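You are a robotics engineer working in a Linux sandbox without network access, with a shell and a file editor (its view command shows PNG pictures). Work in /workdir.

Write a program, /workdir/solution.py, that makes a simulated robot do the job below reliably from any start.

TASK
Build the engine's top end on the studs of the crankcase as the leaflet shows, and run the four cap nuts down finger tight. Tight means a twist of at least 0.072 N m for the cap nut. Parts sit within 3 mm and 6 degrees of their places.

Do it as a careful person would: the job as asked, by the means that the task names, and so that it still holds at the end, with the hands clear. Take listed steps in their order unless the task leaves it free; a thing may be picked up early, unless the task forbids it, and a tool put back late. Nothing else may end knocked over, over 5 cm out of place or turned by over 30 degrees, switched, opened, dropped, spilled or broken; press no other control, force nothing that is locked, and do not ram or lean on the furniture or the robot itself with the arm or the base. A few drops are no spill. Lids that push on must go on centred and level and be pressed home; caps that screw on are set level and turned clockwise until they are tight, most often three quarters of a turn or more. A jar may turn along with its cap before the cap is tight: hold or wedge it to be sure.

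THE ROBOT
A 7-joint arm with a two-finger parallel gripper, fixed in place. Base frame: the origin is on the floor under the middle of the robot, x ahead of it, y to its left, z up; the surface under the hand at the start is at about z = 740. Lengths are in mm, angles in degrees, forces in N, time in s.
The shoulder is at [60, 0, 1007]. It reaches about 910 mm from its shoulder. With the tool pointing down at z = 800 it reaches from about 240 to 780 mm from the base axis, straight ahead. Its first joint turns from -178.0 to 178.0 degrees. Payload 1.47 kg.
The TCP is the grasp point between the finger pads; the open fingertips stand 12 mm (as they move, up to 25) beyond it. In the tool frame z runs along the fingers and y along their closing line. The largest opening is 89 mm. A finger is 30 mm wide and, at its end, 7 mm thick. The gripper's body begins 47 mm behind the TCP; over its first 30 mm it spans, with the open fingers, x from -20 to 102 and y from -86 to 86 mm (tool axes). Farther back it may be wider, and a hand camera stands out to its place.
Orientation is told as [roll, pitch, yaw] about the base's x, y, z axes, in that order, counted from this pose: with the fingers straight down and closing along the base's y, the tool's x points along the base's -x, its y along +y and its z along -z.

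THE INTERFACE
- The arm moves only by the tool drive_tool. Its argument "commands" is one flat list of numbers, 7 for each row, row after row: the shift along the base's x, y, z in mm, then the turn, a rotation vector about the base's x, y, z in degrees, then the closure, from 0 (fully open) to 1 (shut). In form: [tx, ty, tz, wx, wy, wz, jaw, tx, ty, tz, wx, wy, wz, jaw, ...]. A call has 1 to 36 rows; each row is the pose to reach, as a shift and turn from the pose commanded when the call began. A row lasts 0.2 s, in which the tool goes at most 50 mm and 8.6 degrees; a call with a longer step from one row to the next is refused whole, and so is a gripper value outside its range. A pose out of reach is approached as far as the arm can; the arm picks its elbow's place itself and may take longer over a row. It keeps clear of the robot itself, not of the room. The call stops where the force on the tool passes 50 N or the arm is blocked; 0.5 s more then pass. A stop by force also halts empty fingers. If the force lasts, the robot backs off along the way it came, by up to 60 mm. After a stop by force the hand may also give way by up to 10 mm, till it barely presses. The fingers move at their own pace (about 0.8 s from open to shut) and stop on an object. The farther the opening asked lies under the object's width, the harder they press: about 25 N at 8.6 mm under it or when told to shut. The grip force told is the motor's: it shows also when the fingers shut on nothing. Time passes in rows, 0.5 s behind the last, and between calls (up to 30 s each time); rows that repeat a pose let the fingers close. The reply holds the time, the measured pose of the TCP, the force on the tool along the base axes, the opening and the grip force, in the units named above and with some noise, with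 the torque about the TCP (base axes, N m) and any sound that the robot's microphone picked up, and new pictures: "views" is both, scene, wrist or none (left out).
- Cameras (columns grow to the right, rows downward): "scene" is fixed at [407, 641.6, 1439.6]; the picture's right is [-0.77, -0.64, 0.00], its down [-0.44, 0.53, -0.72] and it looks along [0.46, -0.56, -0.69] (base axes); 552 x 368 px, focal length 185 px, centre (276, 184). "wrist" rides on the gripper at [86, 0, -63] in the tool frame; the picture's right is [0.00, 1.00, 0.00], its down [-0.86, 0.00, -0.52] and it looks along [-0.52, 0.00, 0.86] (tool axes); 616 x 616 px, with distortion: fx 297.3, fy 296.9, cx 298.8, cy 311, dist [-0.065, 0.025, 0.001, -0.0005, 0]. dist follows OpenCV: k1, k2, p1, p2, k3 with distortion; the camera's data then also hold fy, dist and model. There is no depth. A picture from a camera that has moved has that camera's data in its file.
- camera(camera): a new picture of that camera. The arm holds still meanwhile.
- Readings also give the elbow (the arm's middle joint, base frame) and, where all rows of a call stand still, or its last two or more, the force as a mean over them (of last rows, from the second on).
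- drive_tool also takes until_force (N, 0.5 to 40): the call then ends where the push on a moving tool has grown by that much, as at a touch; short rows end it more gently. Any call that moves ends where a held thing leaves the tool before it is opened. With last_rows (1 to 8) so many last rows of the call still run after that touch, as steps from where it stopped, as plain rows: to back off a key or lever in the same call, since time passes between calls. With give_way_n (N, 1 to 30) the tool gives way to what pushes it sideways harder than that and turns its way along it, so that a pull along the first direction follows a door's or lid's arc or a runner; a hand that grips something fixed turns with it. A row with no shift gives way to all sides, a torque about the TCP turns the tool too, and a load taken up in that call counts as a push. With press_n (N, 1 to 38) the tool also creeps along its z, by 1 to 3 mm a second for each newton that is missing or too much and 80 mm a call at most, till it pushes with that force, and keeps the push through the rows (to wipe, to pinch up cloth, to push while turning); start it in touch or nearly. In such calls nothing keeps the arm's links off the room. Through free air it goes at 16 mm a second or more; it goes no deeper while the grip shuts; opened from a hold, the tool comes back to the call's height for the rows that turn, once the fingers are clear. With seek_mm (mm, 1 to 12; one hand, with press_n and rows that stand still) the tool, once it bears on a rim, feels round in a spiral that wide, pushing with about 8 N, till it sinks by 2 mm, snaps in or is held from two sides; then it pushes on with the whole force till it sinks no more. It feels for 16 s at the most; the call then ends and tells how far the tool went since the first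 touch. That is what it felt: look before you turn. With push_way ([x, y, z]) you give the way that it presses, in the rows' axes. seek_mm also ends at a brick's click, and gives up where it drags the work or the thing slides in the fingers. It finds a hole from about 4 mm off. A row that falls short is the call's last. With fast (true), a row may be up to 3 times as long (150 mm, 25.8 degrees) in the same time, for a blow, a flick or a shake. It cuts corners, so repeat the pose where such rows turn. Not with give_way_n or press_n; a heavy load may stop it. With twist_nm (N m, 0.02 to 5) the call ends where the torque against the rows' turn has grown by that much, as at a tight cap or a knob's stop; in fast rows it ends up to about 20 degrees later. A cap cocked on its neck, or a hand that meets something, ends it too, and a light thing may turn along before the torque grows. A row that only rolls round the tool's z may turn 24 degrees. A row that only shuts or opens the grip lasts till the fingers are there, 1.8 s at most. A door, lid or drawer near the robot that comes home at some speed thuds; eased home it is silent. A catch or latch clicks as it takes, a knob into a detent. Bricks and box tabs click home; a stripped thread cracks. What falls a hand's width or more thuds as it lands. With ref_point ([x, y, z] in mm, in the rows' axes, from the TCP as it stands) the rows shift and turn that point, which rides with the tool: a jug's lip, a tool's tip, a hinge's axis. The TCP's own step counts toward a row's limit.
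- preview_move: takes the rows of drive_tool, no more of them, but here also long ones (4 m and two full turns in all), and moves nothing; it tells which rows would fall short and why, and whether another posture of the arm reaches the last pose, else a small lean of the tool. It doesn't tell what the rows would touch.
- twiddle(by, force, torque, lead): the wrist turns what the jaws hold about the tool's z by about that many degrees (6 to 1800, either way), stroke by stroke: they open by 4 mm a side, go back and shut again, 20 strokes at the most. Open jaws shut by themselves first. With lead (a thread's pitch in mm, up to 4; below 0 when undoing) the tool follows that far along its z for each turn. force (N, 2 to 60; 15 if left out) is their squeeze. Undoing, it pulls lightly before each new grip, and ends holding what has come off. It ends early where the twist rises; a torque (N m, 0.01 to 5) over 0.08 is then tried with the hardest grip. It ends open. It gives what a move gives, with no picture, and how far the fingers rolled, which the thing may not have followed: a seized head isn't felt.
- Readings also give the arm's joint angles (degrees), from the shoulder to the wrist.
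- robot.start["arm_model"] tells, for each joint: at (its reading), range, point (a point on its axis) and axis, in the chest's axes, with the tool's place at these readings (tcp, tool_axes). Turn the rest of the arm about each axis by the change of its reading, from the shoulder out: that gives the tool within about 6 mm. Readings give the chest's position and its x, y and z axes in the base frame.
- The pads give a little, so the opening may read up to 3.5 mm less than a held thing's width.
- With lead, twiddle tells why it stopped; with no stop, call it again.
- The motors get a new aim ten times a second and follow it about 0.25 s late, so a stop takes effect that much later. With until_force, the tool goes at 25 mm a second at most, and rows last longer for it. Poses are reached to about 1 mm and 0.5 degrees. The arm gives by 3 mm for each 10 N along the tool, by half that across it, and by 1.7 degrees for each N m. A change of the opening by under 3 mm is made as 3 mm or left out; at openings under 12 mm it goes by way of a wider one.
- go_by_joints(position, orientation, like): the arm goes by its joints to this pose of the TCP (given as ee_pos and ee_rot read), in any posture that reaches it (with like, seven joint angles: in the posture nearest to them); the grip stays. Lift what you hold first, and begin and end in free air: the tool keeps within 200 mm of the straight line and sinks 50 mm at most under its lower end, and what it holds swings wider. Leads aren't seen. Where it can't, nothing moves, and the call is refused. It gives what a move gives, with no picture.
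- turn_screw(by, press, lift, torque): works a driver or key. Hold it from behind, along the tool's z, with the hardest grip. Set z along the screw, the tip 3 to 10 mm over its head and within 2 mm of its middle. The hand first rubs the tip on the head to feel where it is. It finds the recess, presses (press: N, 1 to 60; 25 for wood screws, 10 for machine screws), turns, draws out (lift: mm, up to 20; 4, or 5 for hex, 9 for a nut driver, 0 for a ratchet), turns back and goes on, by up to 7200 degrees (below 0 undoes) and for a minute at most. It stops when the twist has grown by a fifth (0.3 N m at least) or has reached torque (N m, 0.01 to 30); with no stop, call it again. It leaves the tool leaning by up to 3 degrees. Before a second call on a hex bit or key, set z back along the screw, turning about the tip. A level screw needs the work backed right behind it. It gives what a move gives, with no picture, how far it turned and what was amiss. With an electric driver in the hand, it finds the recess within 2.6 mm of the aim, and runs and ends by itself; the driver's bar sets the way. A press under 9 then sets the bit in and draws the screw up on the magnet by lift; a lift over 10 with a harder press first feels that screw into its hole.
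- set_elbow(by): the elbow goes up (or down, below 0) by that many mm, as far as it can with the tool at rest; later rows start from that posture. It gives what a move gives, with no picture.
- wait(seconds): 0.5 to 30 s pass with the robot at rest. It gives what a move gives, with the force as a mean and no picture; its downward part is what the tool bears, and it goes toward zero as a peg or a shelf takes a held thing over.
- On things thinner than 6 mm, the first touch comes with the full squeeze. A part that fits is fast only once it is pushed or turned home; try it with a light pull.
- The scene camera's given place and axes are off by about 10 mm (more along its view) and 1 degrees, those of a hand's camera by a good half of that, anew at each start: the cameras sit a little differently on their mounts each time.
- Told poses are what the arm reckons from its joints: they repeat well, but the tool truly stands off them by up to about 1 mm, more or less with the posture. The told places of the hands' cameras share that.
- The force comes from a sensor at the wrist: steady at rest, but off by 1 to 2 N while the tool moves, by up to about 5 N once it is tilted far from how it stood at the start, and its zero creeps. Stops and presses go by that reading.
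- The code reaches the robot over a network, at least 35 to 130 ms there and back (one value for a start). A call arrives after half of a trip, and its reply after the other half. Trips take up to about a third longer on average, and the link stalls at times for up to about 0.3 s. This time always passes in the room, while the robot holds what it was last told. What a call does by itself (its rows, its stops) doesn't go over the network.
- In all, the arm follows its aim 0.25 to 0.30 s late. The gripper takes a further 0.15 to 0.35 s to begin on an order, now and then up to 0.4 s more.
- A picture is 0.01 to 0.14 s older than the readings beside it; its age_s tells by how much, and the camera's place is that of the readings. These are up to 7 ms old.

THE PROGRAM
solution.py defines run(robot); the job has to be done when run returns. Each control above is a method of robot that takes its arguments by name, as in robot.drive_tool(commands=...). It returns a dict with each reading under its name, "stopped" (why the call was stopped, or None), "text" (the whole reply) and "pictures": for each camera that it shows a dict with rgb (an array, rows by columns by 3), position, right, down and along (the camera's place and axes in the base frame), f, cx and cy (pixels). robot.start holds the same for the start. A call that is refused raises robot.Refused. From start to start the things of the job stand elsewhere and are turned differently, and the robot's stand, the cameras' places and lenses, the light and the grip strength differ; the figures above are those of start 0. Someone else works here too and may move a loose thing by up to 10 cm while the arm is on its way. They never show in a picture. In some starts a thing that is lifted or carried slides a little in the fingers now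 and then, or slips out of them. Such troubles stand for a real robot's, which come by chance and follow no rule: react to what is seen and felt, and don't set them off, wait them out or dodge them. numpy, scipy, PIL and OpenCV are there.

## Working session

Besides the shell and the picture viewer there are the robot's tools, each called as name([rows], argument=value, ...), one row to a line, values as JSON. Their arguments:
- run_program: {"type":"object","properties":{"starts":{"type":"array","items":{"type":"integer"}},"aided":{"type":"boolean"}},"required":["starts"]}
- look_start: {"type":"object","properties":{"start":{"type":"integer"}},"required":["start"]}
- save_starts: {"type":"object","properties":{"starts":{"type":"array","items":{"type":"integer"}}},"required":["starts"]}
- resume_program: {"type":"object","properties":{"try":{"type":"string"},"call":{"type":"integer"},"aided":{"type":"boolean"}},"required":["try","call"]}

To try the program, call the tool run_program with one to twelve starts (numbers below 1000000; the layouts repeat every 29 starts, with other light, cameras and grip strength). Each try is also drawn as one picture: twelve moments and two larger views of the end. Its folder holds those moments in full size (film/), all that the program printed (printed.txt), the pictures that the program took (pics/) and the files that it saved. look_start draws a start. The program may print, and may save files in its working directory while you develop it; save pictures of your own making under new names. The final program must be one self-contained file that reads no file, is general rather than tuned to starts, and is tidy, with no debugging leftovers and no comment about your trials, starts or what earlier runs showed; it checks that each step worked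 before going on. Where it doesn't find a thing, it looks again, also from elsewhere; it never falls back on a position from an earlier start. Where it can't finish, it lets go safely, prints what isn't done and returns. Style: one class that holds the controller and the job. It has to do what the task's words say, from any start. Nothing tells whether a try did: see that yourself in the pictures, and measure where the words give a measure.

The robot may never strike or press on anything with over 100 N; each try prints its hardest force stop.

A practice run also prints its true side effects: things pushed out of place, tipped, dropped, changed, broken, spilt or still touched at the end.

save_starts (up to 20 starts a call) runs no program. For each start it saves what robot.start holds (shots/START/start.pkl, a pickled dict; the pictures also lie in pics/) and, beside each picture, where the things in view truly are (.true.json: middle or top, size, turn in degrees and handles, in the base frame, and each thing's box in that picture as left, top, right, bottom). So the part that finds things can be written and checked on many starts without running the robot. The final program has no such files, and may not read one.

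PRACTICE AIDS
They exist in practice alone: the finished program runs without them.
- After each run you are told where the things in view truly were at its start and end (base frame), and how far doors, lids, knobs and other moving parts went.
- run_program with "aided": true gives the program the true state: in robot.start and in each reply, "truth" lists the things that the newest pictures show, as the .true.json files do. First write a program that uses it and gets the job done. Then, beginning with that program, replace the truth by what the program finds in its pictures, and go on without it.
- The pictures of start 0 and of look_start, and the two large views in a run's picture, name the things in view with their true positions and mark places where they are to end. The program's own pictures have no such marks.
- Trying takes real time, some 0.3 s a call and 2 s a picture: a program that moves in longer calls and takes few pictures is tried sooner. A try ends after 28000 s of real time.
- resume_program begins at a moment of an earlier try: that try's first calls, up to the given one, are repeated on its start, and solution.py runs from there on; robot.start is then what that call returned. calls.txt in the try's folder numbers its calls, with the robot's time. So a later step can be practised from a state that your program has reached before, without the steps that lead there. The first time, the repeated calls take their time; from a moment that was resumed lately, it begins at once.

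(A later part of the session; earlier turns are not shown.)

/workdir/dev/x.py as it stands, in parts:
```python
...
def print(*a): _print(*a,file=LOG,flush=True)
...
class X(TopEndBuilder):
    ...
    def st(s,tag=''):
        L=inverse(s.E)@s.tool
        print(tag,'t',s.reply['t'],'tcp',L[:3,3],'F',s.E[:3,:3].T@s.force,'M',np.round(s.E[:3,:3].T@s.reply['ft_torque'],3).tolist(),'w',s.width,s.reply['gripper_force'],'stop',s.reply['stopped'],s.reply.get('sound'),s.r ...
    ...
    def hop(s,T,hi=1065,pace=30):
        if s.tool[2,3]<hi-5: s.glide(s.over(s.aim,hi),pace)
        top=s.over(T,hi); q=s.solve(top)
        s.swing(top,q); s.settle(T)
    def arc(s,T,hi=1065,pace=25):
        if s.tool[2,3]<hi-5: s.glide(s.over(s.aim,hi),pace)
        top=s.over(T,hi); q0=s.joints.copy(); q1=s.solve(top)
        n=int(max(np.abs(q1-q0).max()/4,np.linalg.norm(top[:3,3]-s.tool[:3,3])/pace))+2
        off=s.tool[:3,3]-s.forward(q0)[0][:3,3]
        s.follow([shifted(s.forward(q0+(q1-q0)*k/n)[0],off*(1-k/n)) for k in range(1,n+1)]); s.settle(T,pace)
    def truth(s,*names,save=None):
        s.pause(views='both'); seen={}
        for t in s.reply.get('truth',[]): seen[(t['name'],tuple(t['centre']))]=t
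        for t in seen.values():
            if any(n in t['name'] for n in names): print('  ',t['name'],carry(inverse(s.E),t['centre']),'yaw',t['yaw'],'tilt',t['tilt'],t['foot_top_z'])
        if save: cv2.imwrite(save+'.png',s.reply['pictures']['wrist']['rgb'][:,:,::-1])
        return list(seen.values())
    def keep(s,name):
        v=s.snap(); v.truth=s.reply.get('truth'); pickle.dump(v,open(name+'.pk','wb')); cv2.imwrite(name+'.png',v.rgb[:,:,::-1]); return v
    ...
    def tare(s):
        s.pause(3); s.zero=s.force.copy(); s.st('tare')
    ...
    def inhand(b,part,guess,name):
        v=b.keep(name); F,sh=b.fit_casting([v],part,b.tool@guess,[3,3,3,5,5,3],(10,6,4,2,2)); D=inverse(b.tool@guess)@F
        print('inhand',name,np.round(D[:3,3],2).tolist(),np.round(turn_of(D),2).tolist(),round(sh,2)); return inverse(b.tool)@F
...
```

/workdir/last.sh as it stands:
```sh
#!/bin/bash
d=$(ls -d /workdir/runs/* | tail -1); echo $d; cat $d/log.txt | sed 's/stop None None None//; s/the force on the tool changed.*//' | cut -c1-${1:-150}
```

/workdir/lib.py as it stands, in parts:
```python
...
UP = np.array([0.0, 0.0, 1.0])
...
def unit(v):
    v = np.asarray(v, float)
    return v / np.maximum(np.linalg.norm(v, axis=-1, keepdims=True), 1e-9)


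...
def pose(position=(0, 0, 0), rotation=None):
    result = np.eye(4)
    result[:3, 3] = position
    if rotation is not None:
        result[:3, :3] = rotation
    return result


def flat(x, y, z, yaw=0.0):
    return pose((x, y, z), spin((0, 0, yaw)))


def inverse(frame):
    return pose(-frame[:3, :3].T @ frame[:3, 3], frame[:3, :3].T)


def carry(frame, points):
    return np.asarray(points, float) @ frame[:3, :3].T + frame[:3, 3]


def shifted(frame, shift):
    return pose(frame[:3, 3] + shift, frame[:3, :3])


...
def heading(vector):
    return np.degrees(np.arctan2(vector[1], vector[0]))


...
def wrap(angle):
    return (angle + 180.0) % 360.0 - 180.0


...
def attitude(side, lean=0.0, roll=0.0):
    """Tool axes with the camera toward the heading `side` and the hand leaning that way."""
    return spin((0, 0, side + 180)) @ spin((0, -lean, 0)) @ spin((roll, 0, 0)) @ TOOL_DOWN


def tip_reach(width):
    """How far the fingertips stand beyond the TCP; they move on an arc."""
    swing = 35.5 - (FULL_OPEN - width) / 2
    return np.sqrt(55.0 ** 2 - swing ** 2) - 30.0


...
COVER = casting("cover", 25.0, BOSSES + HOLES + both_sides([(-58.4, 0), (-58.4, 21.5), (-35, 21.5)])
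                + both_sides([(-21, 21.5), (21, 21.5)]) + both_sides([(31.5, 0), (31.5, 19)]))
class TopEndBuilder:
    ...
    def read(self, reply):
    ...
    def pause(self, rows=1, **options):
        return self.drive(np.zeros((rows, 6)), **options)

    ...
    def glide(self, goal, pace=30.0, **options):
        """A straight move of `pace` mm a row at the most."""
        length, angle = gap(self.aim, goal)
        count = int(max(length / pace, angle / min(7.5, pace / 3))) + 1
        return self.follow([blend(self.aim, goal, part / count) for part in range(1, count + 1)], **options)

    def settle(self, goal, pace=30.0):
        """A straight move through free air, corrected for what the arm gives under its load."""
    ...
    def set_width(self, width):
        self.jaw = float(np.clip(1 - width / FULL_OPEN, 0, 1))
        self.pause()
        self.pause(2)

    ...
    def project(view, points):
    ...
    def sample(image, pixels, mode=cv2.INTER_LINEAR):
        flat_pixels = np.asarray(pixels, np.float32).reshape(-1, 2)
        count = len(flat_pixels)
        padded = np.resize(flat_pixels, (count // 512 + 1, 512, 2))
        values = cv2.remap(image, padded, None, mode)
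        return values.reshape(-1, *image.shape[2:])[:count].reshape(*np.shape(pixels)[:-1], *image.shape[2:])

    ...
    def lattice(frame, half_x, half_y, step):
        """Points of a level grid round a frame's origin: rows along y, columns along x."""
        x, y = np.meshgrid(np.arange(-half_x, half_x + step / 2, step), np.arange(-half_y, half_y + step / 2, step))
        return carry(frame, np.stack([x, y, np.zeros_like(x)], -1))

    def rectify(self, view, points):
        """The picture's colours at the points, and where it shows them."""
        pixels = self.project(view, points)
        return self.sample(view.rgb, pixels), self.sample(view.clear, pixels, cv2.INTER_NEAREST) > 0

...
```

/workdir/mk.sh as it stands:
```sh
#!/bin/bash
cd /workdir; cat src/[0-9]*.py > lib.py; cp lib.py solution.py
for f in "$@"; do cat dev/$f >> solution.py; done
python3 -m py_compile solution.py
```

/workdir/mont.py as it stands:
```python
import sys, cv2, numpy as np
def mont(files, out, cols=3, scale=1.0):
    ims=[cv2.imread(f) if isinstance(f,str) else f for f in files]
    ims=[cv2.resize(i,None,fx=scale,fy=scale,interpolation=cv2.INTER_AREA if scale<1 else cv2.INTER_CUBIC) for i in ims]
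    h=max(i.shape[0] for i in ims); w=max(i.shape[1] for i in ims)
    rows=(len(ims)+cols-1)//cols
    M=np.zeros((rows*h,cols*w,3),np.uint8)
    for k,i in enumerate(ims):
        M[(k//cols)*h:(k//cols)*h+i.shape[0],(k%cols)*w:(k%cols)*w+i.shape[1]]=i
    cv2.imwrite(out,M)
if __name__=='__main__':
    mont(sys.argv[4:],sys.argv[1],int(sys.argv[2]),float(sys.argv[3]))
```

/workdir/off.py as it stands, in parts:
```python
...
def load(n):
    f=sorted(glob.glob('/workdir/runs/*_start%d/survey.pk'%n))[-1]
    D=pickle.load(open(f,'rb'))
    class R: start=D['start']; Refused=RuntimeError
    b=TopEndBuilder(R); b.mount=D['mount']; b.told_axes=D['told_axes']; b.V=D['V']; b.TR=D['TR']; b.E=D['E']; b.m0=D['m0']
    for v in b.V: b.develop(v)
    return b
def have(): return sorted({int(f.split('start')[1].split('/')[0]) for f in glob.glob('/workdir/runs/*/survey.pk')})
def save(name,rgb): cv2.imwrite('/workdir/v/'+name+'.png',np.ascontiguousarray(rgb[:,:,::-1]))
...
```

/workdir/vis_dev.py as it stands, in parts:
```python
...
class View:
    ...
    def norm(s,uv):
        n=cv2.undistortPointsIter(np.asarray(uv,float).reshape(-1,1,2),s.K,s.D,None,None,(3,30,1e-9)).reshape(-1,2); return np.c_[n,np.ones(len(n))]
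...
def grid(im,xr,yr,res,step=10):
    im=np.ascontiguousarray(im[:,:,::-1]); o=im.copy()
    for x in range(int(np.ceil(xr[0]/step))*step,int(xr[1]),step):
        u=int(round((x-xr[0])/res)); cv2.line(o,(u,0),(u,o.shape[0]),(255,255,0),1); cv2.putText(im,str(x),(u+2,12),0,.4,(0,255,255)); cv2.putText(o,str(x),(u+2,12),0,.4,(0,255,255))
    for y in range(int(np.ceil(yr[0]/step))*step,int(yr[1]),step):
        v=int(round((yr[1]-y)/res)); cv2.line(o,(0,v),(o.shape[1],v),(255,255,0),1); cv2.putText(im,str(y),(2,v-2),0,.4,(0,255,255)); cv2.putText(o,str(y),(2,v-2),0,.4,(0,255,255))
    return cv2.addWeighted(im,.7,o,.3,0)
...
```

resume_program(try="023_start0", call=375, aided=true)

```text
start 0: the program ran to its end; ended at 601 s after 49 calls; force stops 0; side effects: top cover new is still touched; picture: runs/025_start0/film.png
truly, at the start (base frame, mm): new cylinder barrel middle [326.0, -33.0, 778.0], turned -77.0 degrees; new cylinder head middle [500.0, -31.0, 766.0], turned -102.0 degrees; finned cam cover middle [627.0, -59.0, 752.0], turned -102.0 degrees; base gasket middle [302.0, 451.0, 753.0], turned -91.0 degrees; fire ring gasket middle [414.0, 450.0, 753.0], turned -91.0 degrees; cover gasket middle [526.0, 448.0, 753.0], turned -91.0 degrees; hollow dowel middle [635.0, 160.0, 748.0], turned -62.0 degrees; hollow dowel middle [591.0, 335.0, 748.0], turned -40.0 degrees; hollow dowel middle [613.0, 268.0, 748.0], turned 28.0 degrees; hollow dowel middle [267.0, 281.0, 748.0], turned 21.0 degrees; new camshaft middle [493.0, 78.0, 755.0], turned -14.0 degrees; cap nut middle [609.0, 471.0, 748.0], turned 132.0 degrees; cap nut middle [591.0, 211.0, 748.0], turned 117.0 degrees; cap nut middle [586.0, 77.0, 748.0], turned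 155.0 degrees; spark plug box middle [365.0, -225.0, 750.0], turned -6.0 degrees; piston ring box middle [480.0, -225.0, 748.0], turned -86.0 degrees
truly, at the end (base frame, mm): new cylinder barrel middle [480.0, 208.0, 867.0], turned -89.0 degrees; new cylinder head middle [480.0, 209.0, 933.0], turned -90.0 degrees; finned cam cover middle [627.0, -59.0, 808.0], turned -102.0 degrees; cover gasket middle [480.0, 212.0, 959.0], turned -90.0 degrees; new camshaft middle [480.0, 213.0, 958.0], turned -90.0 degrees; top end leaflet middle [807.0, -34.0, 873.0], turned -90.0 degrees; chain link box middle [575.0, -225.0, 748.0], turned -96.0 degrees; piston ring box middle [480.0, -225.0, 748.0], turned -86.0 degrees; spark plug box middle [365.0, -225.0, 750.0], turned -6.0 degrees; brown mailer left inner wall middle [403.0, -328.0, 741.0], turned to 0.0 degrees (shut 90.0, open 0.0); brown mailer left lid wing middle [572.0, -417.0, 741.0], turned to 0.0 degrees (shut 90.0, open 0.0); brown mailer left back ear middle [487.0, -409.0, 741.0], turned to 0.0 degrees (shut 90.0, open 0.0); brown mailer left outer wall middle [403.0, -397.0, 741.0], turned to -0.0 degrees (shut 90.0, open 0.0); dowel block middle [330.0, 207.0, 749.0], turned -90.0 degrees
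truly, parts that move: brown mailer left inner wall turns from 90 (shut) to 0 (open) degrees: 0 at the start, 0 to 0 on the way, 0 at the end; brown mailer left outer wall turns from 90 (shut) to 0 (open) degrees: -0 at the start, -0 to -0 on the way, -0 at the end; brown mailer left lid wing turns from 90 (shut) to 0 (open) degrees: 0 at the start, 0 to 0 on the way, 0 at the end; brown mailer left back ear turns from 90 (shut) to 0 (open) degrees: 0 at the start, 0 to 0 on the way, 0 at the end
```

```bash
cd /workdir; ./last.sh 170
```

```text
/workdir/runs/025_start0
tare t 535.5 tcp [  -4.7   -0.4 1125. ] F [ 0.3 -0.4 -0.1] M [0.07, 0.04, -0.02] w 88.8 0.1 
   new cylinder head [ -8.5   0.2 933. ] yaw -90.0 tilt 0 [907.0, 959.0]
   finned cam cover [259.5 147.2 752. ] yaw -102.0 tilt 0 [740.0, 765.0]
   cover gasket [-247.5   46.2  753. ] yaw -91.0 tilt 0 [752.0, 753.0]
   new camshaft [-12.5   0.2 958. ] yaw -90.0 tilt 8 [941.0, 976.0]
g0 0.94 [-0.6 -0.3  0.9] [ 0.  -0.1  0.2]
shut t 551.0 tcp [-240.9   45.6  766.3] F [ 0.2 -0.3  0.5] M [0.04, 0.04, 0.0] w 74.0 18.3 
inhand g1 [0.39, -0.13, 0.57] [-0.04, 0.02, 0.09] 0.92
   cover gasket [ -11.5    0.2 1014. ] yaw -90.0 tilt 0 [1014.0, 1015.0]
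tare t 564.2 tcp [  -4.9   -0.1 1027.9] F [ 0.2 -0.5  0.2] M [0.06, -0.0, -0.01] w 74.0 17.9 
down t 570.5 tcp [ -5.2   0.2 976.3] F [ 0.3 -0.7  1.3] M [0.04, 0.02, 0.0] w 74.0 18.3 stop stopped in row 29: 
   cover gasket [-11.5   0.2 963. ] yaw -90.0 tilt 0 [962.0, 964.0]
   cover gasket [-11.5   0.2 959. ] yaw -90.0 tilt 0 [959.0, 960.0]
   new camshaft [-12.5   0.2 958. ] yaw -90.0 tilt 7 [941.0, 976.0]
k0 0.99 [-0.2  0.1  0.6] [ 0.  -0.1  0.1]
tare t 589.9 tcp [271.4 144.8 800.7] F [ 0.3 -0.3  0.1] M [0.04, 0.04, -0.01] w 86.0 0.0 
at t 592.0 tcp [271.2 145.1 770.2] F [ 0.2 -0.5  0.5] M [0.07, 0.04, -0.01] w 86.0 0.0 
shut t 595.1 tcp [271.2 145.  770.1] F [ 0.1 -0.5  0.5] M [0.16, -0.07, 0.02] w 44.0 24.9 
   finned cam cover [259.5 147.2 753. ] yaw -102.0 tilt 0 [740.0, 765.0]
tare t 599.2 tcp [271.3 144.5 830. ] F [ 0.1 -0.5 -1.4] M [0.09, 0.01, -0.02] w 44.0 24.7 
inhand k1 [-0.21, -0.08, -0.67] [-0.05, 2.56, 0.11] 0.53
   finned cam cover [259.5 147.2 808. ] yaw -102.0 tilt 2 [794.0, 823.0]
```

```bash
cd /workdir
tail -1 runs/025_start0/calls.txt
cat > dev/e1.py <<'E'
def run(robot):
    b=X(robot); b.jaw=1; b.zero=np.zeros(3)
    b.glide(shifted(b.aim,UP*5),2); b.tare()
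    tip=tip_reach(44); H=inverse(pose((0,0,tip_reach(74)-12),attitude(0)))
    H=b.inhand(COVER,H,'k1'); H=b.inhand(COVER,H,'k2')
    T=b.E@pose((0,0,984.5))@inverse(H); b.arc(shifted(T,UP*60),1080); H=b.inhand(COVER,H,'k3'); b.truth('finned')
    T=b.E@pose((0,0,984.5))@inverse(H); b.settle(shifted(T,UP*40),5); b.tare(); b.truth('finned')
    b.glide(shifted(T,-UP*3),1.5,until_force=5); b.st('down'); b.truth('finned')
    b.set_width(54); b.st('open'); b.glide(shifted(b.aim,UP*60),10); b.keep('k4'); b.truth('finned','camshaft','gasket')
    # nut
    tip=tip_reach(14)
    G=pose((586,77,740+3.5+tip),attitude(25))
    b.set_width(28); b.hop(shifted(G,UP*40)); b.keep('n0'); b.settle(G,8); b.st('at'); b.set_width(0); b.st('shut'); b.truth('nut')
    b.glide(shifted(G,UP*50),8); b.keep('n1'); b.truth('nut')
    T=b.T(28,27,993.5+3.5+tip,0); b.arc(shifted(T,UP*15)); b.settle(shifted(T,UP*4),3); b.keep('n2'); b.truth('nut'); b.tare()
    b.glide(shifted(T,-UP*12),1,until_force=4); b.st('down'); b.truth('nut'); b.pause(3); b.st('rest')
E
./mk.sh x.py e1.py
```

```text
424 600.8 s drive_tool
```

resume_program(try="025_start0", call=424, aided=true)

```text
start 0: the program ran to its end; ended at 671 s after 44 calls; force stops 0; side effects: top nut3 is still touched; picture: runs/026_start0/film.png
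truly, at the start (base frame, mm): new cylinder barrel middle [326.0, -33.0, 778.0], turned -77.0 degrees; new cylinder head middle [500.0, -31.0, 766.0], turned -102.0 degrees; finned cam cover middle [627.0, -59.0, 752.0], turned -102.0 degrees; base gasket middle [302.0, 451.0, 753.0], turned -91.0 degrees; fire ring gasket middle [414.0, 450.0, 753.0], turned -91.0 degrees; cover gasket middle [526.0, 448.0, 753.0], turned -91.0 degrees; hollow dowel middle [635.0, 160.0, 748.0], turned -62.0 degrees; hollow dowel middle [591.0, 335.0, 748.0], turned -40.0 degrees; hollow dowel middle [613.0, 268.0, 748.0], turned 28.0 degrees; hollow dowel middle [267.0, 281.0, 748.0], turned 21.0 degrees; new camshaft middle [493.0, 78.0, 755.0], turned -14.0 degrees; cap nut middle [609.0, 471.0, 748.0], turned 132.0 degrees; cap nut middle [591.0, 211.0, 748.0], turned 117.0 degrees; cap nut middle [586.0, 77.0, 748.0], turned 155.0 degrees; spark plug box middle [365.0, -225.0, 750.0], turned -6.0 degrees; piston ring box middle [480.0, -225.0, 748.0], turned -86.0 degrees
truly, at the end (base frame, mm): new cylinder barrel middle [480.0, 208.0, 867.0], turned -89.0 degrees; new cylinder head middle [480.0, 209.0, 933.0], turned -90.0 degrees; finned cam cover middle [480.0, 213.0, 972.0], turned -90.0 degrees; cover gasket middle [480.0, 212.0, 959.0], turned -90.0 degrees; cap nut middle [591.0, 211.0, 748.0], turned 117.0 degrees; cap nut middle [507.0, 172.0, 999.0], turned 61.0 degrees; dowel block middle [330.0, 207.0, 749.0], turned -90.0 degrees; gasket rest middle [414.0, 449.0, 746.0], turned -91.0 degrees; top end leaflet middle [807.0, -34.0, 873.0], turned -90.0 degrees
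truly, parts that move: brown mailer left inner wall turns from 90 (shut) to 0 (open) degrees: 0 at the start, 0 to 0 on the way, 0 at the end; brown mailer left outer wall turns from 90 (shut) to 0 (open) degrees: -0 at the start, -0 to -0 on the way, -0 at the end; brown mailer left lid wing turns from 90 (shut) to 0 (open) degrees: 0 at the start, 0 to 0 on the way, 0 at the end; brown mailer left back ear turns from 90 (shut) to 0 (open) degrees: 0 at the start, 0 to 0 on the way, 0 at the end
```

```bash
cd /workdir; ./last.sh 170
```

```text
/workdir/runs/026_start0
tare t 603.1 tcp [271.5 144.9 835. ] F [ 0.4 -0.5 -1.3] M [0.06, 0.05, -0.01] w 44.0 24.6 
inhand k1 [0.56, -0.11, 0.55] [-0.45, -0.33, 0.13] 0.8
inhand k2 [-0.03, -0.04, -0.01] [0.15, -0.06, -0.03] 0.78
inhand k3 [0.32, -0.17, 0.57] [0.15, -0.17, -0.23] 0.77
   finned cam cover [ -11.5    0.2 1032. ] yaw -90.0 tilt 1 [1019.0, 1046.0]
tare t 617.5 tcp [  -0.9    0.6 1028.8] F [ 0.2 -0.5 -1.4] M [0.08, 0.03, -0.01] w 44.0 25.1 
   finned cam cover [ -13.5    1.2 1011. ] yaw -90.0 tilt 1 [998.0, 1025.0]
down t 624.9 tcp [ -0.8   0.6 990.2] F [-0.  -0.3  0.4] M [0.04, -0.06, 0.0] w 44.0 24.6 stop stopped in row 29: 
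   finned cam cover [-12.5   0.2 973. ] yaw -90.0 tilt 1 [960.0, 986.0]
open t 627.8 tcp [ -0.7   0.4 990.2] F [ 0.4 -0.5  0.1] M [0.08, 0.06, -0.01] w 54.4 0.1 
   finned cam cover [-12.5   0.2 972. ] yaw -90.0 tilt 0 [960.0, 985.0]
   cover gasket [-11.5   0.2 959. ] yaw -90.0 tilt 0 [959.0, 960.0]
   gasket rest [-248.5  -65.8  746. ] yaw -91.0 tilt 0 [740.0, 752.0]
at t 643.7 tcp [123.5 106.6 768.1] F [ 0.4 -0.2  0.1] M [0.03, 0.06, -0.01] w 27.6 0.0 
shut t 646.0 tcp [123.5 106.5 768. ] F [ 0.3 -0.2  0. ] M [0.04, 0.05, -0.01] w 13.6 25.6 
   cap nut [123.5 106.2 749. ] yaw 155.0 tilt 0 [740.0, 757.0]
   cap nut [-10.5 111.2 748. ] yaw 117.0 tilt 0 [740.0, 757.0]
   cap nut [123.5 106.2 799. ] yaw 155.0 tilt 0 [790.0, 807.0]
   cap nut [-10.5 111.2 748. ] yaw 117.0 tilt 0 [740.0, 757.0]
   cap nut [  27.5   27.2 1006. ] yaw 62.0 tilt 0 [998.0, 1015.0]
tare t 666.0 tcp [  27.5   26.9 1025.6] F [ 0.3 -0.2  0.3] M [0.03, 0.04, -0.01] w 12.4 25.1 
down t 668.6 tcp [  28.3   26.8 1018.8] F [ 0.4 -0.2  0.1] M [0.04, 0.07, 0.0] w 12.0 24.9 stop stopped in row 9: 
   cap nut [-10.5 111.2 748. ] yaw 117.0 tilt 0 [740.0, 757.0]
   cap nut [ 28.5  27.2 999. ] yaw 62.0 tilt 0 [991.0, 1007.0]
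rest t 670.6 tcp [  28.3   26.8 1018.8] F [ 0.4 -0.3  0.1] M [0.01, 0.08, 0.0] w 12.0 24.7 
```

```bash
cd /workdir; tail -1 runs/026_start0/calls.txt
cat > dev/e1.py <<'E'
def run(robot):
    b=X(robot); b.jaw=1; b.zero=np.zeros(3)
    b.keep('t0')
    for k in range(8):
        r=b.read(robot.twiddle(by=360 if k<2 else 1080,force=15,torque=0.12,lead=1.0)); b.aim=b.tool; b.jaw=1-b.width/88.8; b.st('tw'); print(r['text'][:250].replace('\n',' | ')); print([ (k,v) for k,v in r.items() if k not in ('text','pictures','truth','joint angles','elbow','chest position','chest axes')])
        b.truth('nut'); b.keep('t%d'%(k+1))
        if 'tight' in r['text'] or 'twist' in str(r['stopped']): break
E
./mk.sh x.py e1.py
```

```text
468 670.6 s drive_tool
```

resume_program(try="026_start0", call=468, aided=true)

```text
start 0: the program ran to its end; ended at 835 s after 13 calls; force stops 0; side effects: none; picture: runs/027_start0/film.png
truly, at the start (base frame, mm): new cylinder barrel middle [326.0, -33.0, 778.0], turned -77.0 degrees; new cylinder head middle [500.0, -31.0, 766.0], turned -102.0 degrees; finned cam cover middle [627.0, -59.0, 752.0], turned -102.0 degrees; base gasket middle [302.0, 451.0, 753.0], turned -91.0 degrees; fire ring gasket middle [414.0, 450.0, 753.0], turned -91.0 degrees; cover gasket middle [526.0, 448.0, 753.0], turned -91.0 degrees; hollow dowel middle [635.0, 160.0, 748.0], turned -62.0 degrees; hollow dowel middle [591.0, 335.0, 748.0], turned -40.0 degrees; hollow dowel middle [613.0, 268.0, 748.0], turned 28.0 degrees; hollow dowel middle [267.0, 281.0, 748.0], turned 21.0 degrees; new camshaft middle [493.0, 78.0, 755.0], turned -14.0 degrees; cap nut middle [609.0, 471.0, 748.0], turned 132.0 degrees; cap nut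 middle [591.0, 211.0, 748.0], turned 117.0 degrees; cap nut middle [586.0, 77.0, 748.0], turned 155.0 degrees; spark plug box middle [365.0, -225.0, 750.0], turned -6.0 degrees; piston ring box middle [480.0, -225.0, 748.0], turned -86.0 degrees
truly, at the end (base frame, mm): new cylinder barrel middle [480.0, 208.0, 867.0], turned -89.0 degrees; new cylinder head middle [480.0, 209.0, 933.0], turned -90.0 degrees; finned cam cover middle [480.0, 213.0, 972.0], turned -90.0 degrees; cover gasket middle [480.0, 212.0, 959.0], turned -90.0 degrees; cap nut middle [609.0, 471.0, 748.0], turned 132.0 degrees; cap nut middle [591.0, 211.0, 748.0], turned 117.0 degrees; cap nut middle [507.0, 172.0, 993.0], turned 25.0 degrees; dowel block middle [330.0, 207.0, 749.0], turned -90.0 degrees; gasket rest middle [414.0, 449.0, 746.0], turned -91.0 degrees; top end leaflet middle [807.0, -34.0, 873.0], turned -90.0 degrees
truly, parts that move: brown mailer left inner wall turns from 90 (shut) to 0 (open) degrees: 0 at the start, 0 to 0 on the way, 0 at the end; brown mailer left lid wing turns from 90 (shut) to 0 (open) degrees: 0 at the start, 0 to 0 on the way, 0 at the end; brown mailer left back ear turns from 90 (shut) to 0 (open) degrees: 0 at the start, 0 to 0 on the way, 0 at the end; brown mailer left outer wall turns from 90 (shut) to 0 (open) degrees: -0 at the start, -0 to -0 on the way, -0 at the end
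```

```bash
cd /workdir; cat $(ls -d runs/* | tail -1)/log.txt | cut -c1-900
```

```text
tw t 698.5 tcp [  27.8   27.2 1017.7] F [ 0.4 -0.1  0.2] M [0.02, 0.08, -0.01] w 21.2 0.1 stop None None None
t: 698.5 | ee_pos: [507.0, 172.7, 1017.7] | ee_rot: [-0.1, -0.4, 90.3] | wrist_force: [-0.1, -0.5, 0.2] | mean force: [-0.05, -0.43, 0.23] | ft_torque: [0.08, -0.02, -0.01] | gripper_width: 21.2 | gripper_force: 0.1 | joint angles: [14.9, 0.0, 6.1, 108.6, 0.3, 71.2,
[('stopped', None), ('t', 698.5), ('ee_pos', [507.0, 172.7, 1017.7]), ('ee_rot', [-0.1, -0.4, 90.3]), ('wrist_force', [-0.1, -0.5, 0.2]), ('mean force', [-0.05, -0.43, 0.23]), ('ft_torque', [0.08, -0.02, -0.01]), ('gripper_width', 21.2), ('gripper_force', 0.1), ('stops so far', '4, the hardest at 58 N'), ('fingers rolled', 360.0), ('strokes', 3)]
   cap nut [-10.5 111.2 748. ] yaw 117.0 tilt 0 [740.0, 757.0]
   cap nut [ 28.5  27.2 998. ] yaw 61.0 tilt 0 [990.0, 1007.0]
tw t 727.3 tcp [  28.2   26.9 1016.7] F [0.2 0.  0.1] M [0.01, 0.05, 0.0] w 19.2 0.0 stop None None None
t: 727.3 | ee_pos: [506.7, 172.3, 1016.7] | ee_rot: [-0.2, -0.3, 90.1] | wrist_force: [-0.1, -0.3, 0.2] | mean force: [0.03, -0.25, 0.08] | ft_torque: [0.05, -0.01, 0.0] | gripper_width: 19.2 | gripper_force: 0.0 | joint angles: [13.0, 0.0, 8.0, 108.8, 0.2, 70.9, 11
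[('stopped', None), ('t', 727.3), ('ee_pos', [506.7, 172.3, 1016.7]), ('ee_rot', [-0.2, -0.3, 90.1]), ('wrist_force', [-0.1, -0.3, 0.2]), ('mean force', [0.03, -0.25, 0.08]), ('ft_torque', [0.05, -0.01, 0.0]), ('gripper_width', 19.2), ('gripper_force', 0.0), ('stops so far', '4, the hardest at 58 N'), ('fingers rolled', 360.0), ('strokes', 3)]
   cap nut [-10.5 111.2 748. ] yaw 117.0 tilt 0 [740.0, 757.0]
   cap nut [ 28.5  27.2 997. ] yaw 60.0 tilt 0 [989.0, 1006.0]
tw t 797.8 tcp [  28.9   26.6 1014.1] F [ 0.1 -0.2 -0. ] M [0.04, 0.02, 0.0] w 19.2 0.1 stop None None None
t: 797.8 | ee_pos: [506.4, 171.6, 1014.1] | ee_rot: [-0.9, -0.4, 90.1] | wrist_force: [-0.2, -0.2, 0.0] | mean force: [-0.16, -0.13, -0.03] | ft_torque: [0.02, -0.04, 0.0] | gripper_width: 19.2 | gripper_force: 0.1 | joint angles: [10.6, -0.7, 10.3, 110.1, 0.2, 69.5
[('stopped', None), ('t', 797.8), ('ee_pos', [506.4, 171.6, 1014.1]), ('ee_rot', [-0.9, -0.4, 90.1]), ('wrist_force', [-0.2, -0.2, 0.0]), ('mean force', [-0.16, -0.13, -0.03]), ('ft_torque', [0.02, -0.04, 0.0]), ('gripper_width', 19.2), ('gripper_force', 0.1), ('stops so far', '4, the hardest at 58 N'), ('fingers rolled', 1080.0), ('strokes', 7)]
   cap nut [-10.5 111.2 748. ] yaw 117.0 tilt 0 [740.0, 757.0]
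   cap nut [ 28.5  27.2 994. ] yaw 60.0 tilt 0 [986.0, 1003.0]
tw t 833.5 tcp [  28.    26.4 1013.6] F [ 0.3 -0.6  0.2] M [0.09, 0.05, 0.0] w 19.2 0.1 stop the twist at the wrist rose to the torque asked for None None
t: 833.5 | ee_pos: [506.2, 172.5, 1013.6] | ee_rot: [-1.2, 0.1, 115.9] | wrist_force: [-0.6, -0.4, 0.2] | mean force: [-0.6, -0.34, 0.19] | ft_torque: [0.05, -0.09, 0.0] | gripper_width: 19.2 | gripper_force: 0.1 | joint angles: [10.7, -0.8, 10.4, 110.4, 0.2, 69.2, 
[('stopped', 'the twist at the wrist rose to the torque asked for'), ('t', 833.5), ('ee_pos', [506.2, 172.5, 1013.6]), ('ee_rot', [-1.2, 0.1, 115.9]), ('wrist_force', [-0.6, -0.4, 0.2]), ('mean force', [-0.6, -0.34, 0.19]), ('ft_torque', [0.05, -0.09, 0.0]), ('gripper_width', 19.2), ('gripper_force', 0.1), ('stops so far', '4, the hardest at 58 N'), ('fingers rolled', 351.0), ('strokes', 4)]
   cap nut [-270.5  129.2  748. ] yaw 132.0 tilt 0 [740.0, 757.0]
   cap nut [-10.5 111.2 748. ] yaw 117.0 tilt 0 [740.0, 757.0]
   cap nut [ 28.5  27.2 993. ] yaw 25.0 tilt 0 [985.0, 1001.0]
```

```bash
cd /workdir
python3 - <<'E'
import cv2,numpy as np
fs=['026_start0/k4','026_start0/n0','026_start0/n1','026_start0/n2','027_start0/t0','027_start0/t4']
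ims=[cv2.resize(cv2.imread('/workdir/runs/%s.png'%f)[180:520,130:470],None,fx=1.3,fy=1.3,interpolation=cv2.INTER_CUBIC) for f in fs]
cv2.imwrite('/workdir/v/a.png',np.vstack([np.hstack(ims[:3]),np.hstack(ims[3:])]))
E
```

```text
(no output)
```

View /workdir/v/a.png

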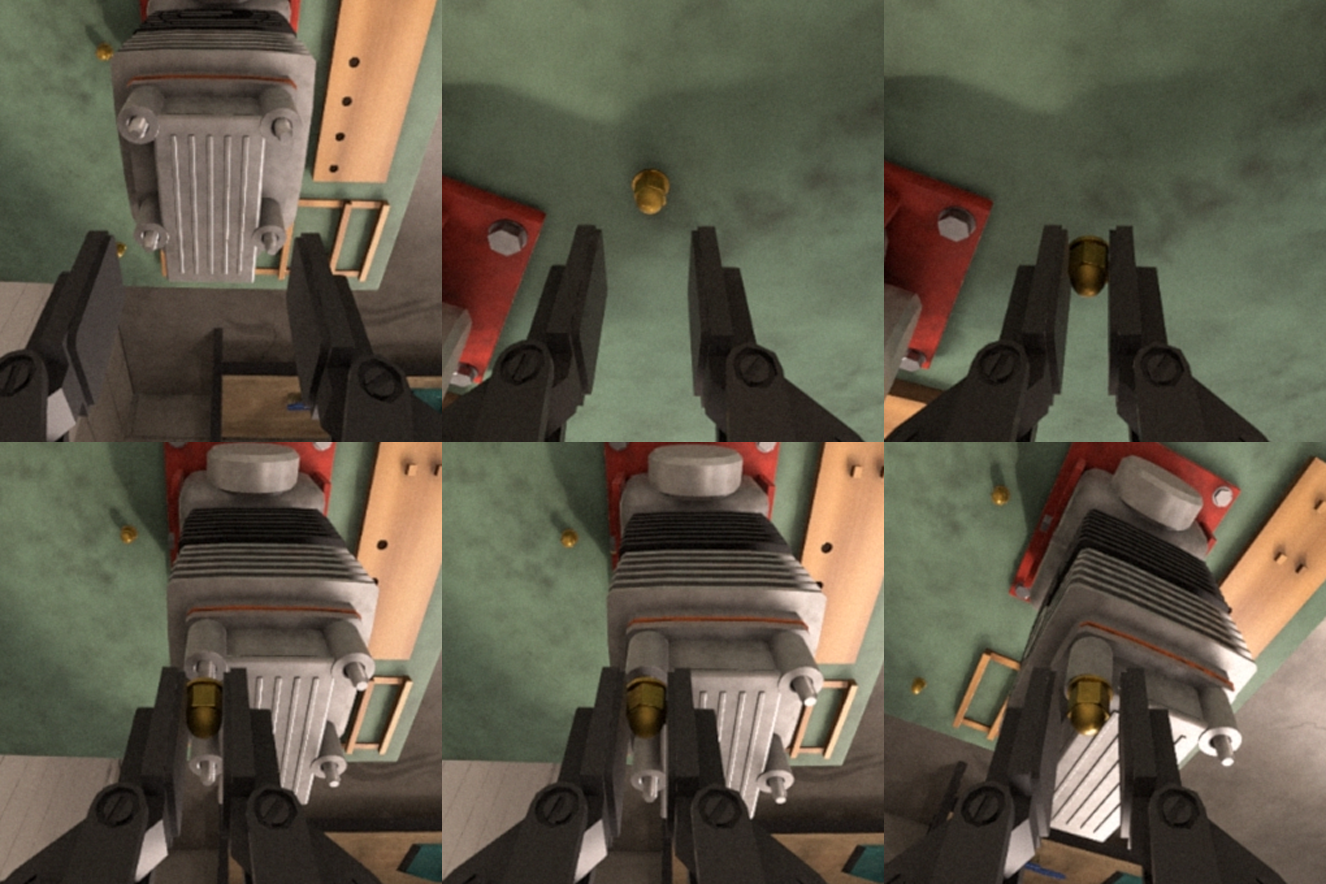

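```bash
cd /workdir; cat > /tmp/a.py <<'E'
import sys; sys.path.insert(0,'/workdir')
from off import *
np.set_printoptions(precision=0,suppress=True,linewidth=200)
b=load(0); print(b.arm.points,b.arm.axes.round(1),b.arm.limits,b.arm.at)
names=set()
for n in have():
    b=load(n); s=''
    E=b.E; Ei=inverse(E); y0=heading(E[:3,0])
    seen=set()
    for t in b.TR:
        names.add(t['name'])
        if t['name'] in seen: continue
        seen.add(t['name'])
        if any(k in t['name'] for k in ('leaflet','block','rest')):
            s+=' | %s %s %d'%(t['name'][:9],carry(Ei,t['centre'])[:2],wrap(t['yaw']-y0))
            if n==0: print(t)
    print(n,E[:2,3],round(y0),s)
print(names)
E
python3 /tmp/a.py
```

```text
[[  60.   -0. 1007.]
 [  60.   -0. 1007.]
 [  32.  204. 1215.]
 [  71.  182. 1242.]
 [ 331.   -6. 1385.]
 [ 331.   -6. 1385.]
 [ 387.  -57. 1288.]] [[ 0.  0.  1.]
 [ 1.  0.  0.]
 [-0.  1.  1.]
 [ 1.  1. -0.]
 [ 1. -1.  0.]
 [ 1.  1.  0.]
 [ 0.  0. -1.]] [[-175.  175.]
 [-116.  118.]
 [-175.  175.]
 [  -3.  181.]
 [-175.  175.]
 [ -95.  178.]
 [-175.  175.]] [-82. -45.  42. 112.  29. 103. 138.]
{'name': 'dowel block', 'centre': [330.0, 207.0, 749.0], 'size': [290.0, 84.0, 19.0], 'yaw': -90.0, 'tilt': 0, 'foot_top_z': [740.0, 759.0]}
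{'name': 'gasket rest', 'centre': [414.0, 449.0, 746.0], 'size': [132.0, 278.0, 12.0], 'yaw': -91.0, 'tilt': 0, 'foot_top_z': [740.0, 752.0]}
{'name': 'top end leaflet', 'centre': [807.0, -34.0, 873.0], 'size': [420.0, 193.0, 265.0], 'yaw': -90.0, 'tilt': 0, 'foot_top_z': [740.0, 1005.0]}
0 [482. 195.] -93  | dowel blo [  -4. -152.] 3 | gasket re [-250.  -81.] 2 | top end l [212. 337.] 3
1 [ 530. -153.] -93  | dowel blo [  -2. -150.] 3 | gasket re [-264.  -43.] 2 | top end l [137. 339.] 3
2 [266. 480.] -45  | dowel blo [  -5. -147.] 0 | gasket re [-250.  -26.] 4 | top end l [264. 325.] -4
3 [530. 143.] -90  | dowel blo [ -14. -150.] 0 | gasket re [-254.  -13.] -1 | top end l [253. 306.] 6
4 [526.  51.] -90  | gasket re [-256.  -33.] -4 | dowel blo [  55. -157.] 1 | top end l [ 89. 329.] 0
5 [474. 399.] -90  | dowel blo [   5. -138.] 4 | gasket re [-248.  -33.] -3 | top end l [167. 330.] 2
6 [ 482. -349.] -90  | dowel blo [  -6. -152.] 0 | gasket re [-243.  -55.] -2 | top end l [ 79. 317.] 1
7 [482.  95.] -93  | dowel blo [  36. -162.] 6 | gasket re [-252.  -60.] 3 | top end l [204. 311.] 1
8 [530.  51.] -90  | dowel blo [  19. -152.] -6 | gasket re [-257.  -41.] 1 | top end l [147. 312.] -6
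10 [413. 344.] -48  | gasket re [-253.  -62.] -1 | dowel blo [  -6. -177.] 1 | top end l [134. 343.] 3
12 [617.  60.] -48  | gasket re [-240.  -21.] 4 | dowel blo [   7. -149.] 3 | top end l [188. 350.] 3
14 [478. 407.] -90  | dowel blo [  -0. -148.] 0 | gasket re [-246.  -31.] 0 | top end l [220. 348.] 1
16 [530.  43.] -87  | dowel blo [ -22. -149.] -3 | gasket re [-273.  -53.] -4 | top end l [113. 310.] -13
17 [622. 201.] -42  | gasket re [-258.   -9.] -4 | dowel blo [ -13. -151.] -3 | top end l [229. 330.] -3
18 [662.  88.] -45  | dowel blo [ -13. -151.] 0 | gasket re [-255.  -57.] -1 | top end l [233. 327.] 0
19 [270. 553.] -42  | dowel blo [ -14. -151.] -3 | gasket re [-253.  -15.] -8 | top end l [297. 296.] -4
{'brown mailer left front ear', 'hollow dowel', 'new cylinder barrel', 'finned cam cover', 'brown mailer left wall top', 'brown mailer left outer wall', 'piston ring box', 'cap nut', 'dowel block', 'fire ring gasket', 'gasket rest', 'brown mailer left inner wall', 'top end leaflet', 'chain link box', 'new cylinder head', 'cover gasket', 'new camshaft', 'spark plug box', 'base gasket', 'brown mailer left back ear'}
```

```bash
cd /workdir; cat > /tmp/a.py <<'E'
import sys; sys.path.insert(0,'/workdir')
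from off import *
def mosaic(b,F,hx,hy,step,views):
    P=b.lattice(F,hx,hy,step); acc=np.zeros(P.shape); n=np.zeros(P.shape[:2])+1e-9
    for v in views:
        im,ok=b.rectify(v,P); d=unit(v.eye[:3,3]-P)[...,2]; w=ok*d**12/np.linalg.norm(v.eye[:3,3]-P,axis=-1)**4*1e10
        acc+=im*w[...,None]; n+=w
    return (acc/n[...,None]).astype(np.uint8)
b=load(0)
t=[t for t in b.TR if t['name']=='gasket rest'][0]
F=flat(*t['centre'][:2],752,t['yaw']+90)
im=mosaic(b,F,150,75,.25,b.V[4:]).copy()
for x in range(-150,151,10):
    for y in range(-70,71,10): cv2.circle(im,(int((x+150)*4),int((y+75)*4)),1 if x%50 or y%50 else 3,(0,255,255),-1)
t=[t for t in b.TR if t['name']=='dowel block'][0]
F=flat(*t['centre'][:2],752,t['yaw'])
im2=mosaic(b,F,150,50,.25,b.V[4:]).copy()
for x in range(-150,151,10):
    for y in range(-50,51,10): cv2.circle(im2,(int((x+150)*4),int((y+50)*4)),1 if x%50 or y%50 else 3,(0,255,255),-1)
save('a',np.vstack([im[::-1],im2[::-1]]))
E
python3 /tmp/a.py
```

```text
(no output)
```

View /workdir/v/a.png

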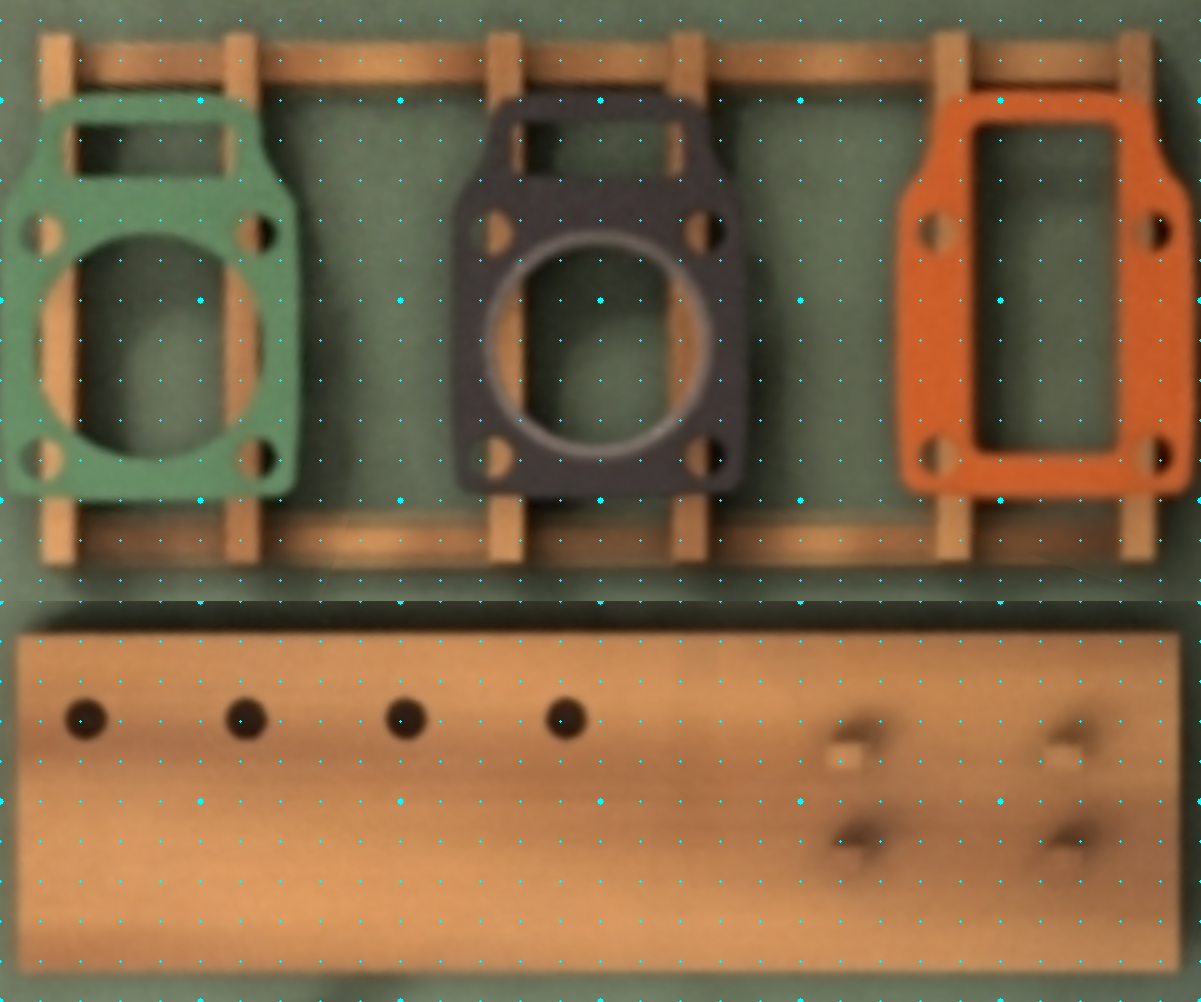

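```bash
cd /workdir
cat > /tmp/a.py <<'E'
import sys; sys.path.insert(0,'/workdir')
from off import *
import matplotlib; matplotlib.use('Agg')
import matplotlib.pyplot as plt
fig,ax=plt.subplots(2,2,figsize=(14,11)); ax=ax.ravel()
rng=np.random.default_rng(0)
for n in have():
    b=load(n); S={}
    def add(k,P):
        for v in b.V[4:12]:
            c=np.mean(P,0); d=unit(v.eye[:3,3]-c)
            if d[2]<.85: continue
            px=b.project(v,P); ok=b.sample(v.clear,px,cv2.INTER_NEAREST)>0
            im=cv2.GaussianBlur(v.rgb.astype(np.float32),(0,0),.8)
            S.setdefault(k,[]).append(b.sample(im,px)[ok])
    r=lambda m,s:rng.uniform(-1,1,(m,3))*s
    for t in b.TR:
        c=np.array(t['centre'])
        if t['name']=='cap nut': add('nut',c+r(15,3))
        if t['name']=='dowel block': add('wood',carry(flat(*c[:2],752,t['yaw']),r(60,[140,38,0])))
        if t['name']=='cover gasket': add('orange',carry(flat(*c,t['yaw']),r(20,[15,4,0])+[10,28,0]))
        if t['name']=='base gasket': add('green',carry(flat(*c,t['yaw']),r(20,[15,2,0])+[12,33,0]))
        if t['name']=='fire ring gasket': add('dark',carry(flat(*c,t['yaw']),r(20,[15,2,0])+[12,33,0]))
        if t['name']=='new cylinder head': add('grey',carry(flat(*c[:2],792,t['yaw']),r(20,[15,4,0])+[8,28,0]))
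    add('table',carry(b.E,r(60,[60,40,0])+[0,160,0]))
    S={k:np.log(np.vstack(v)+3) for k,v in S.items()}
    med=np.median(np.log(np.vstack([b.rectify(v,b.lattice(b.E,300,200,10))[0][b.rectify(v,b.lattice(b.E,300,200,10))[1]] for v in b.V[4:12]])+3.),0)
    print(n,np.exp(med).round(),np.exp(np.median(S['grey'],0)).round(),np.exp(np.median(S['wood'],0)).round(),np.exp(np.median(S['nut'],0)).round())
    for k,col in dict(nut='y',wood='brown',orange='r',green='lime',dark='k',grey='gray',table='g').items():
        if k not in S: continue
        L=S[k]; ax[0].plot(L[:,0]-L[:,1],L[:,1]-L[:,2],'.',c=col,ms=2)
        L=S[k]-med; ax[1].plot(L[:,0]-L[:,1],L[:,1]-L[:,2],'.',c=col,ms=2); ax[2].plot(L[:,1],L[:,1]-L[:,2],'.',c=col,ms=2)
        L=S[k]-np.median(S['wood'],0); ax[3].plot(L[:,0]-L[:,1],L[:,1]-L[:,2],'.',c=col,ms=2)
for a in ax: a.grid()
plt.tight_layout(); plt.savefig('/workdir/v/a.png',dpi=80)
E
python3 /tmp/a.py
```

```text
Traceback (most recent call last):
  File "/tmp/a.py", line 3, in <module>
    import matplotlib; matplotlib.use('Agg')
    ^^^^^^^^^^^^^^^^^
ModuleNotFoundError: No module named 'matplotlib'
```

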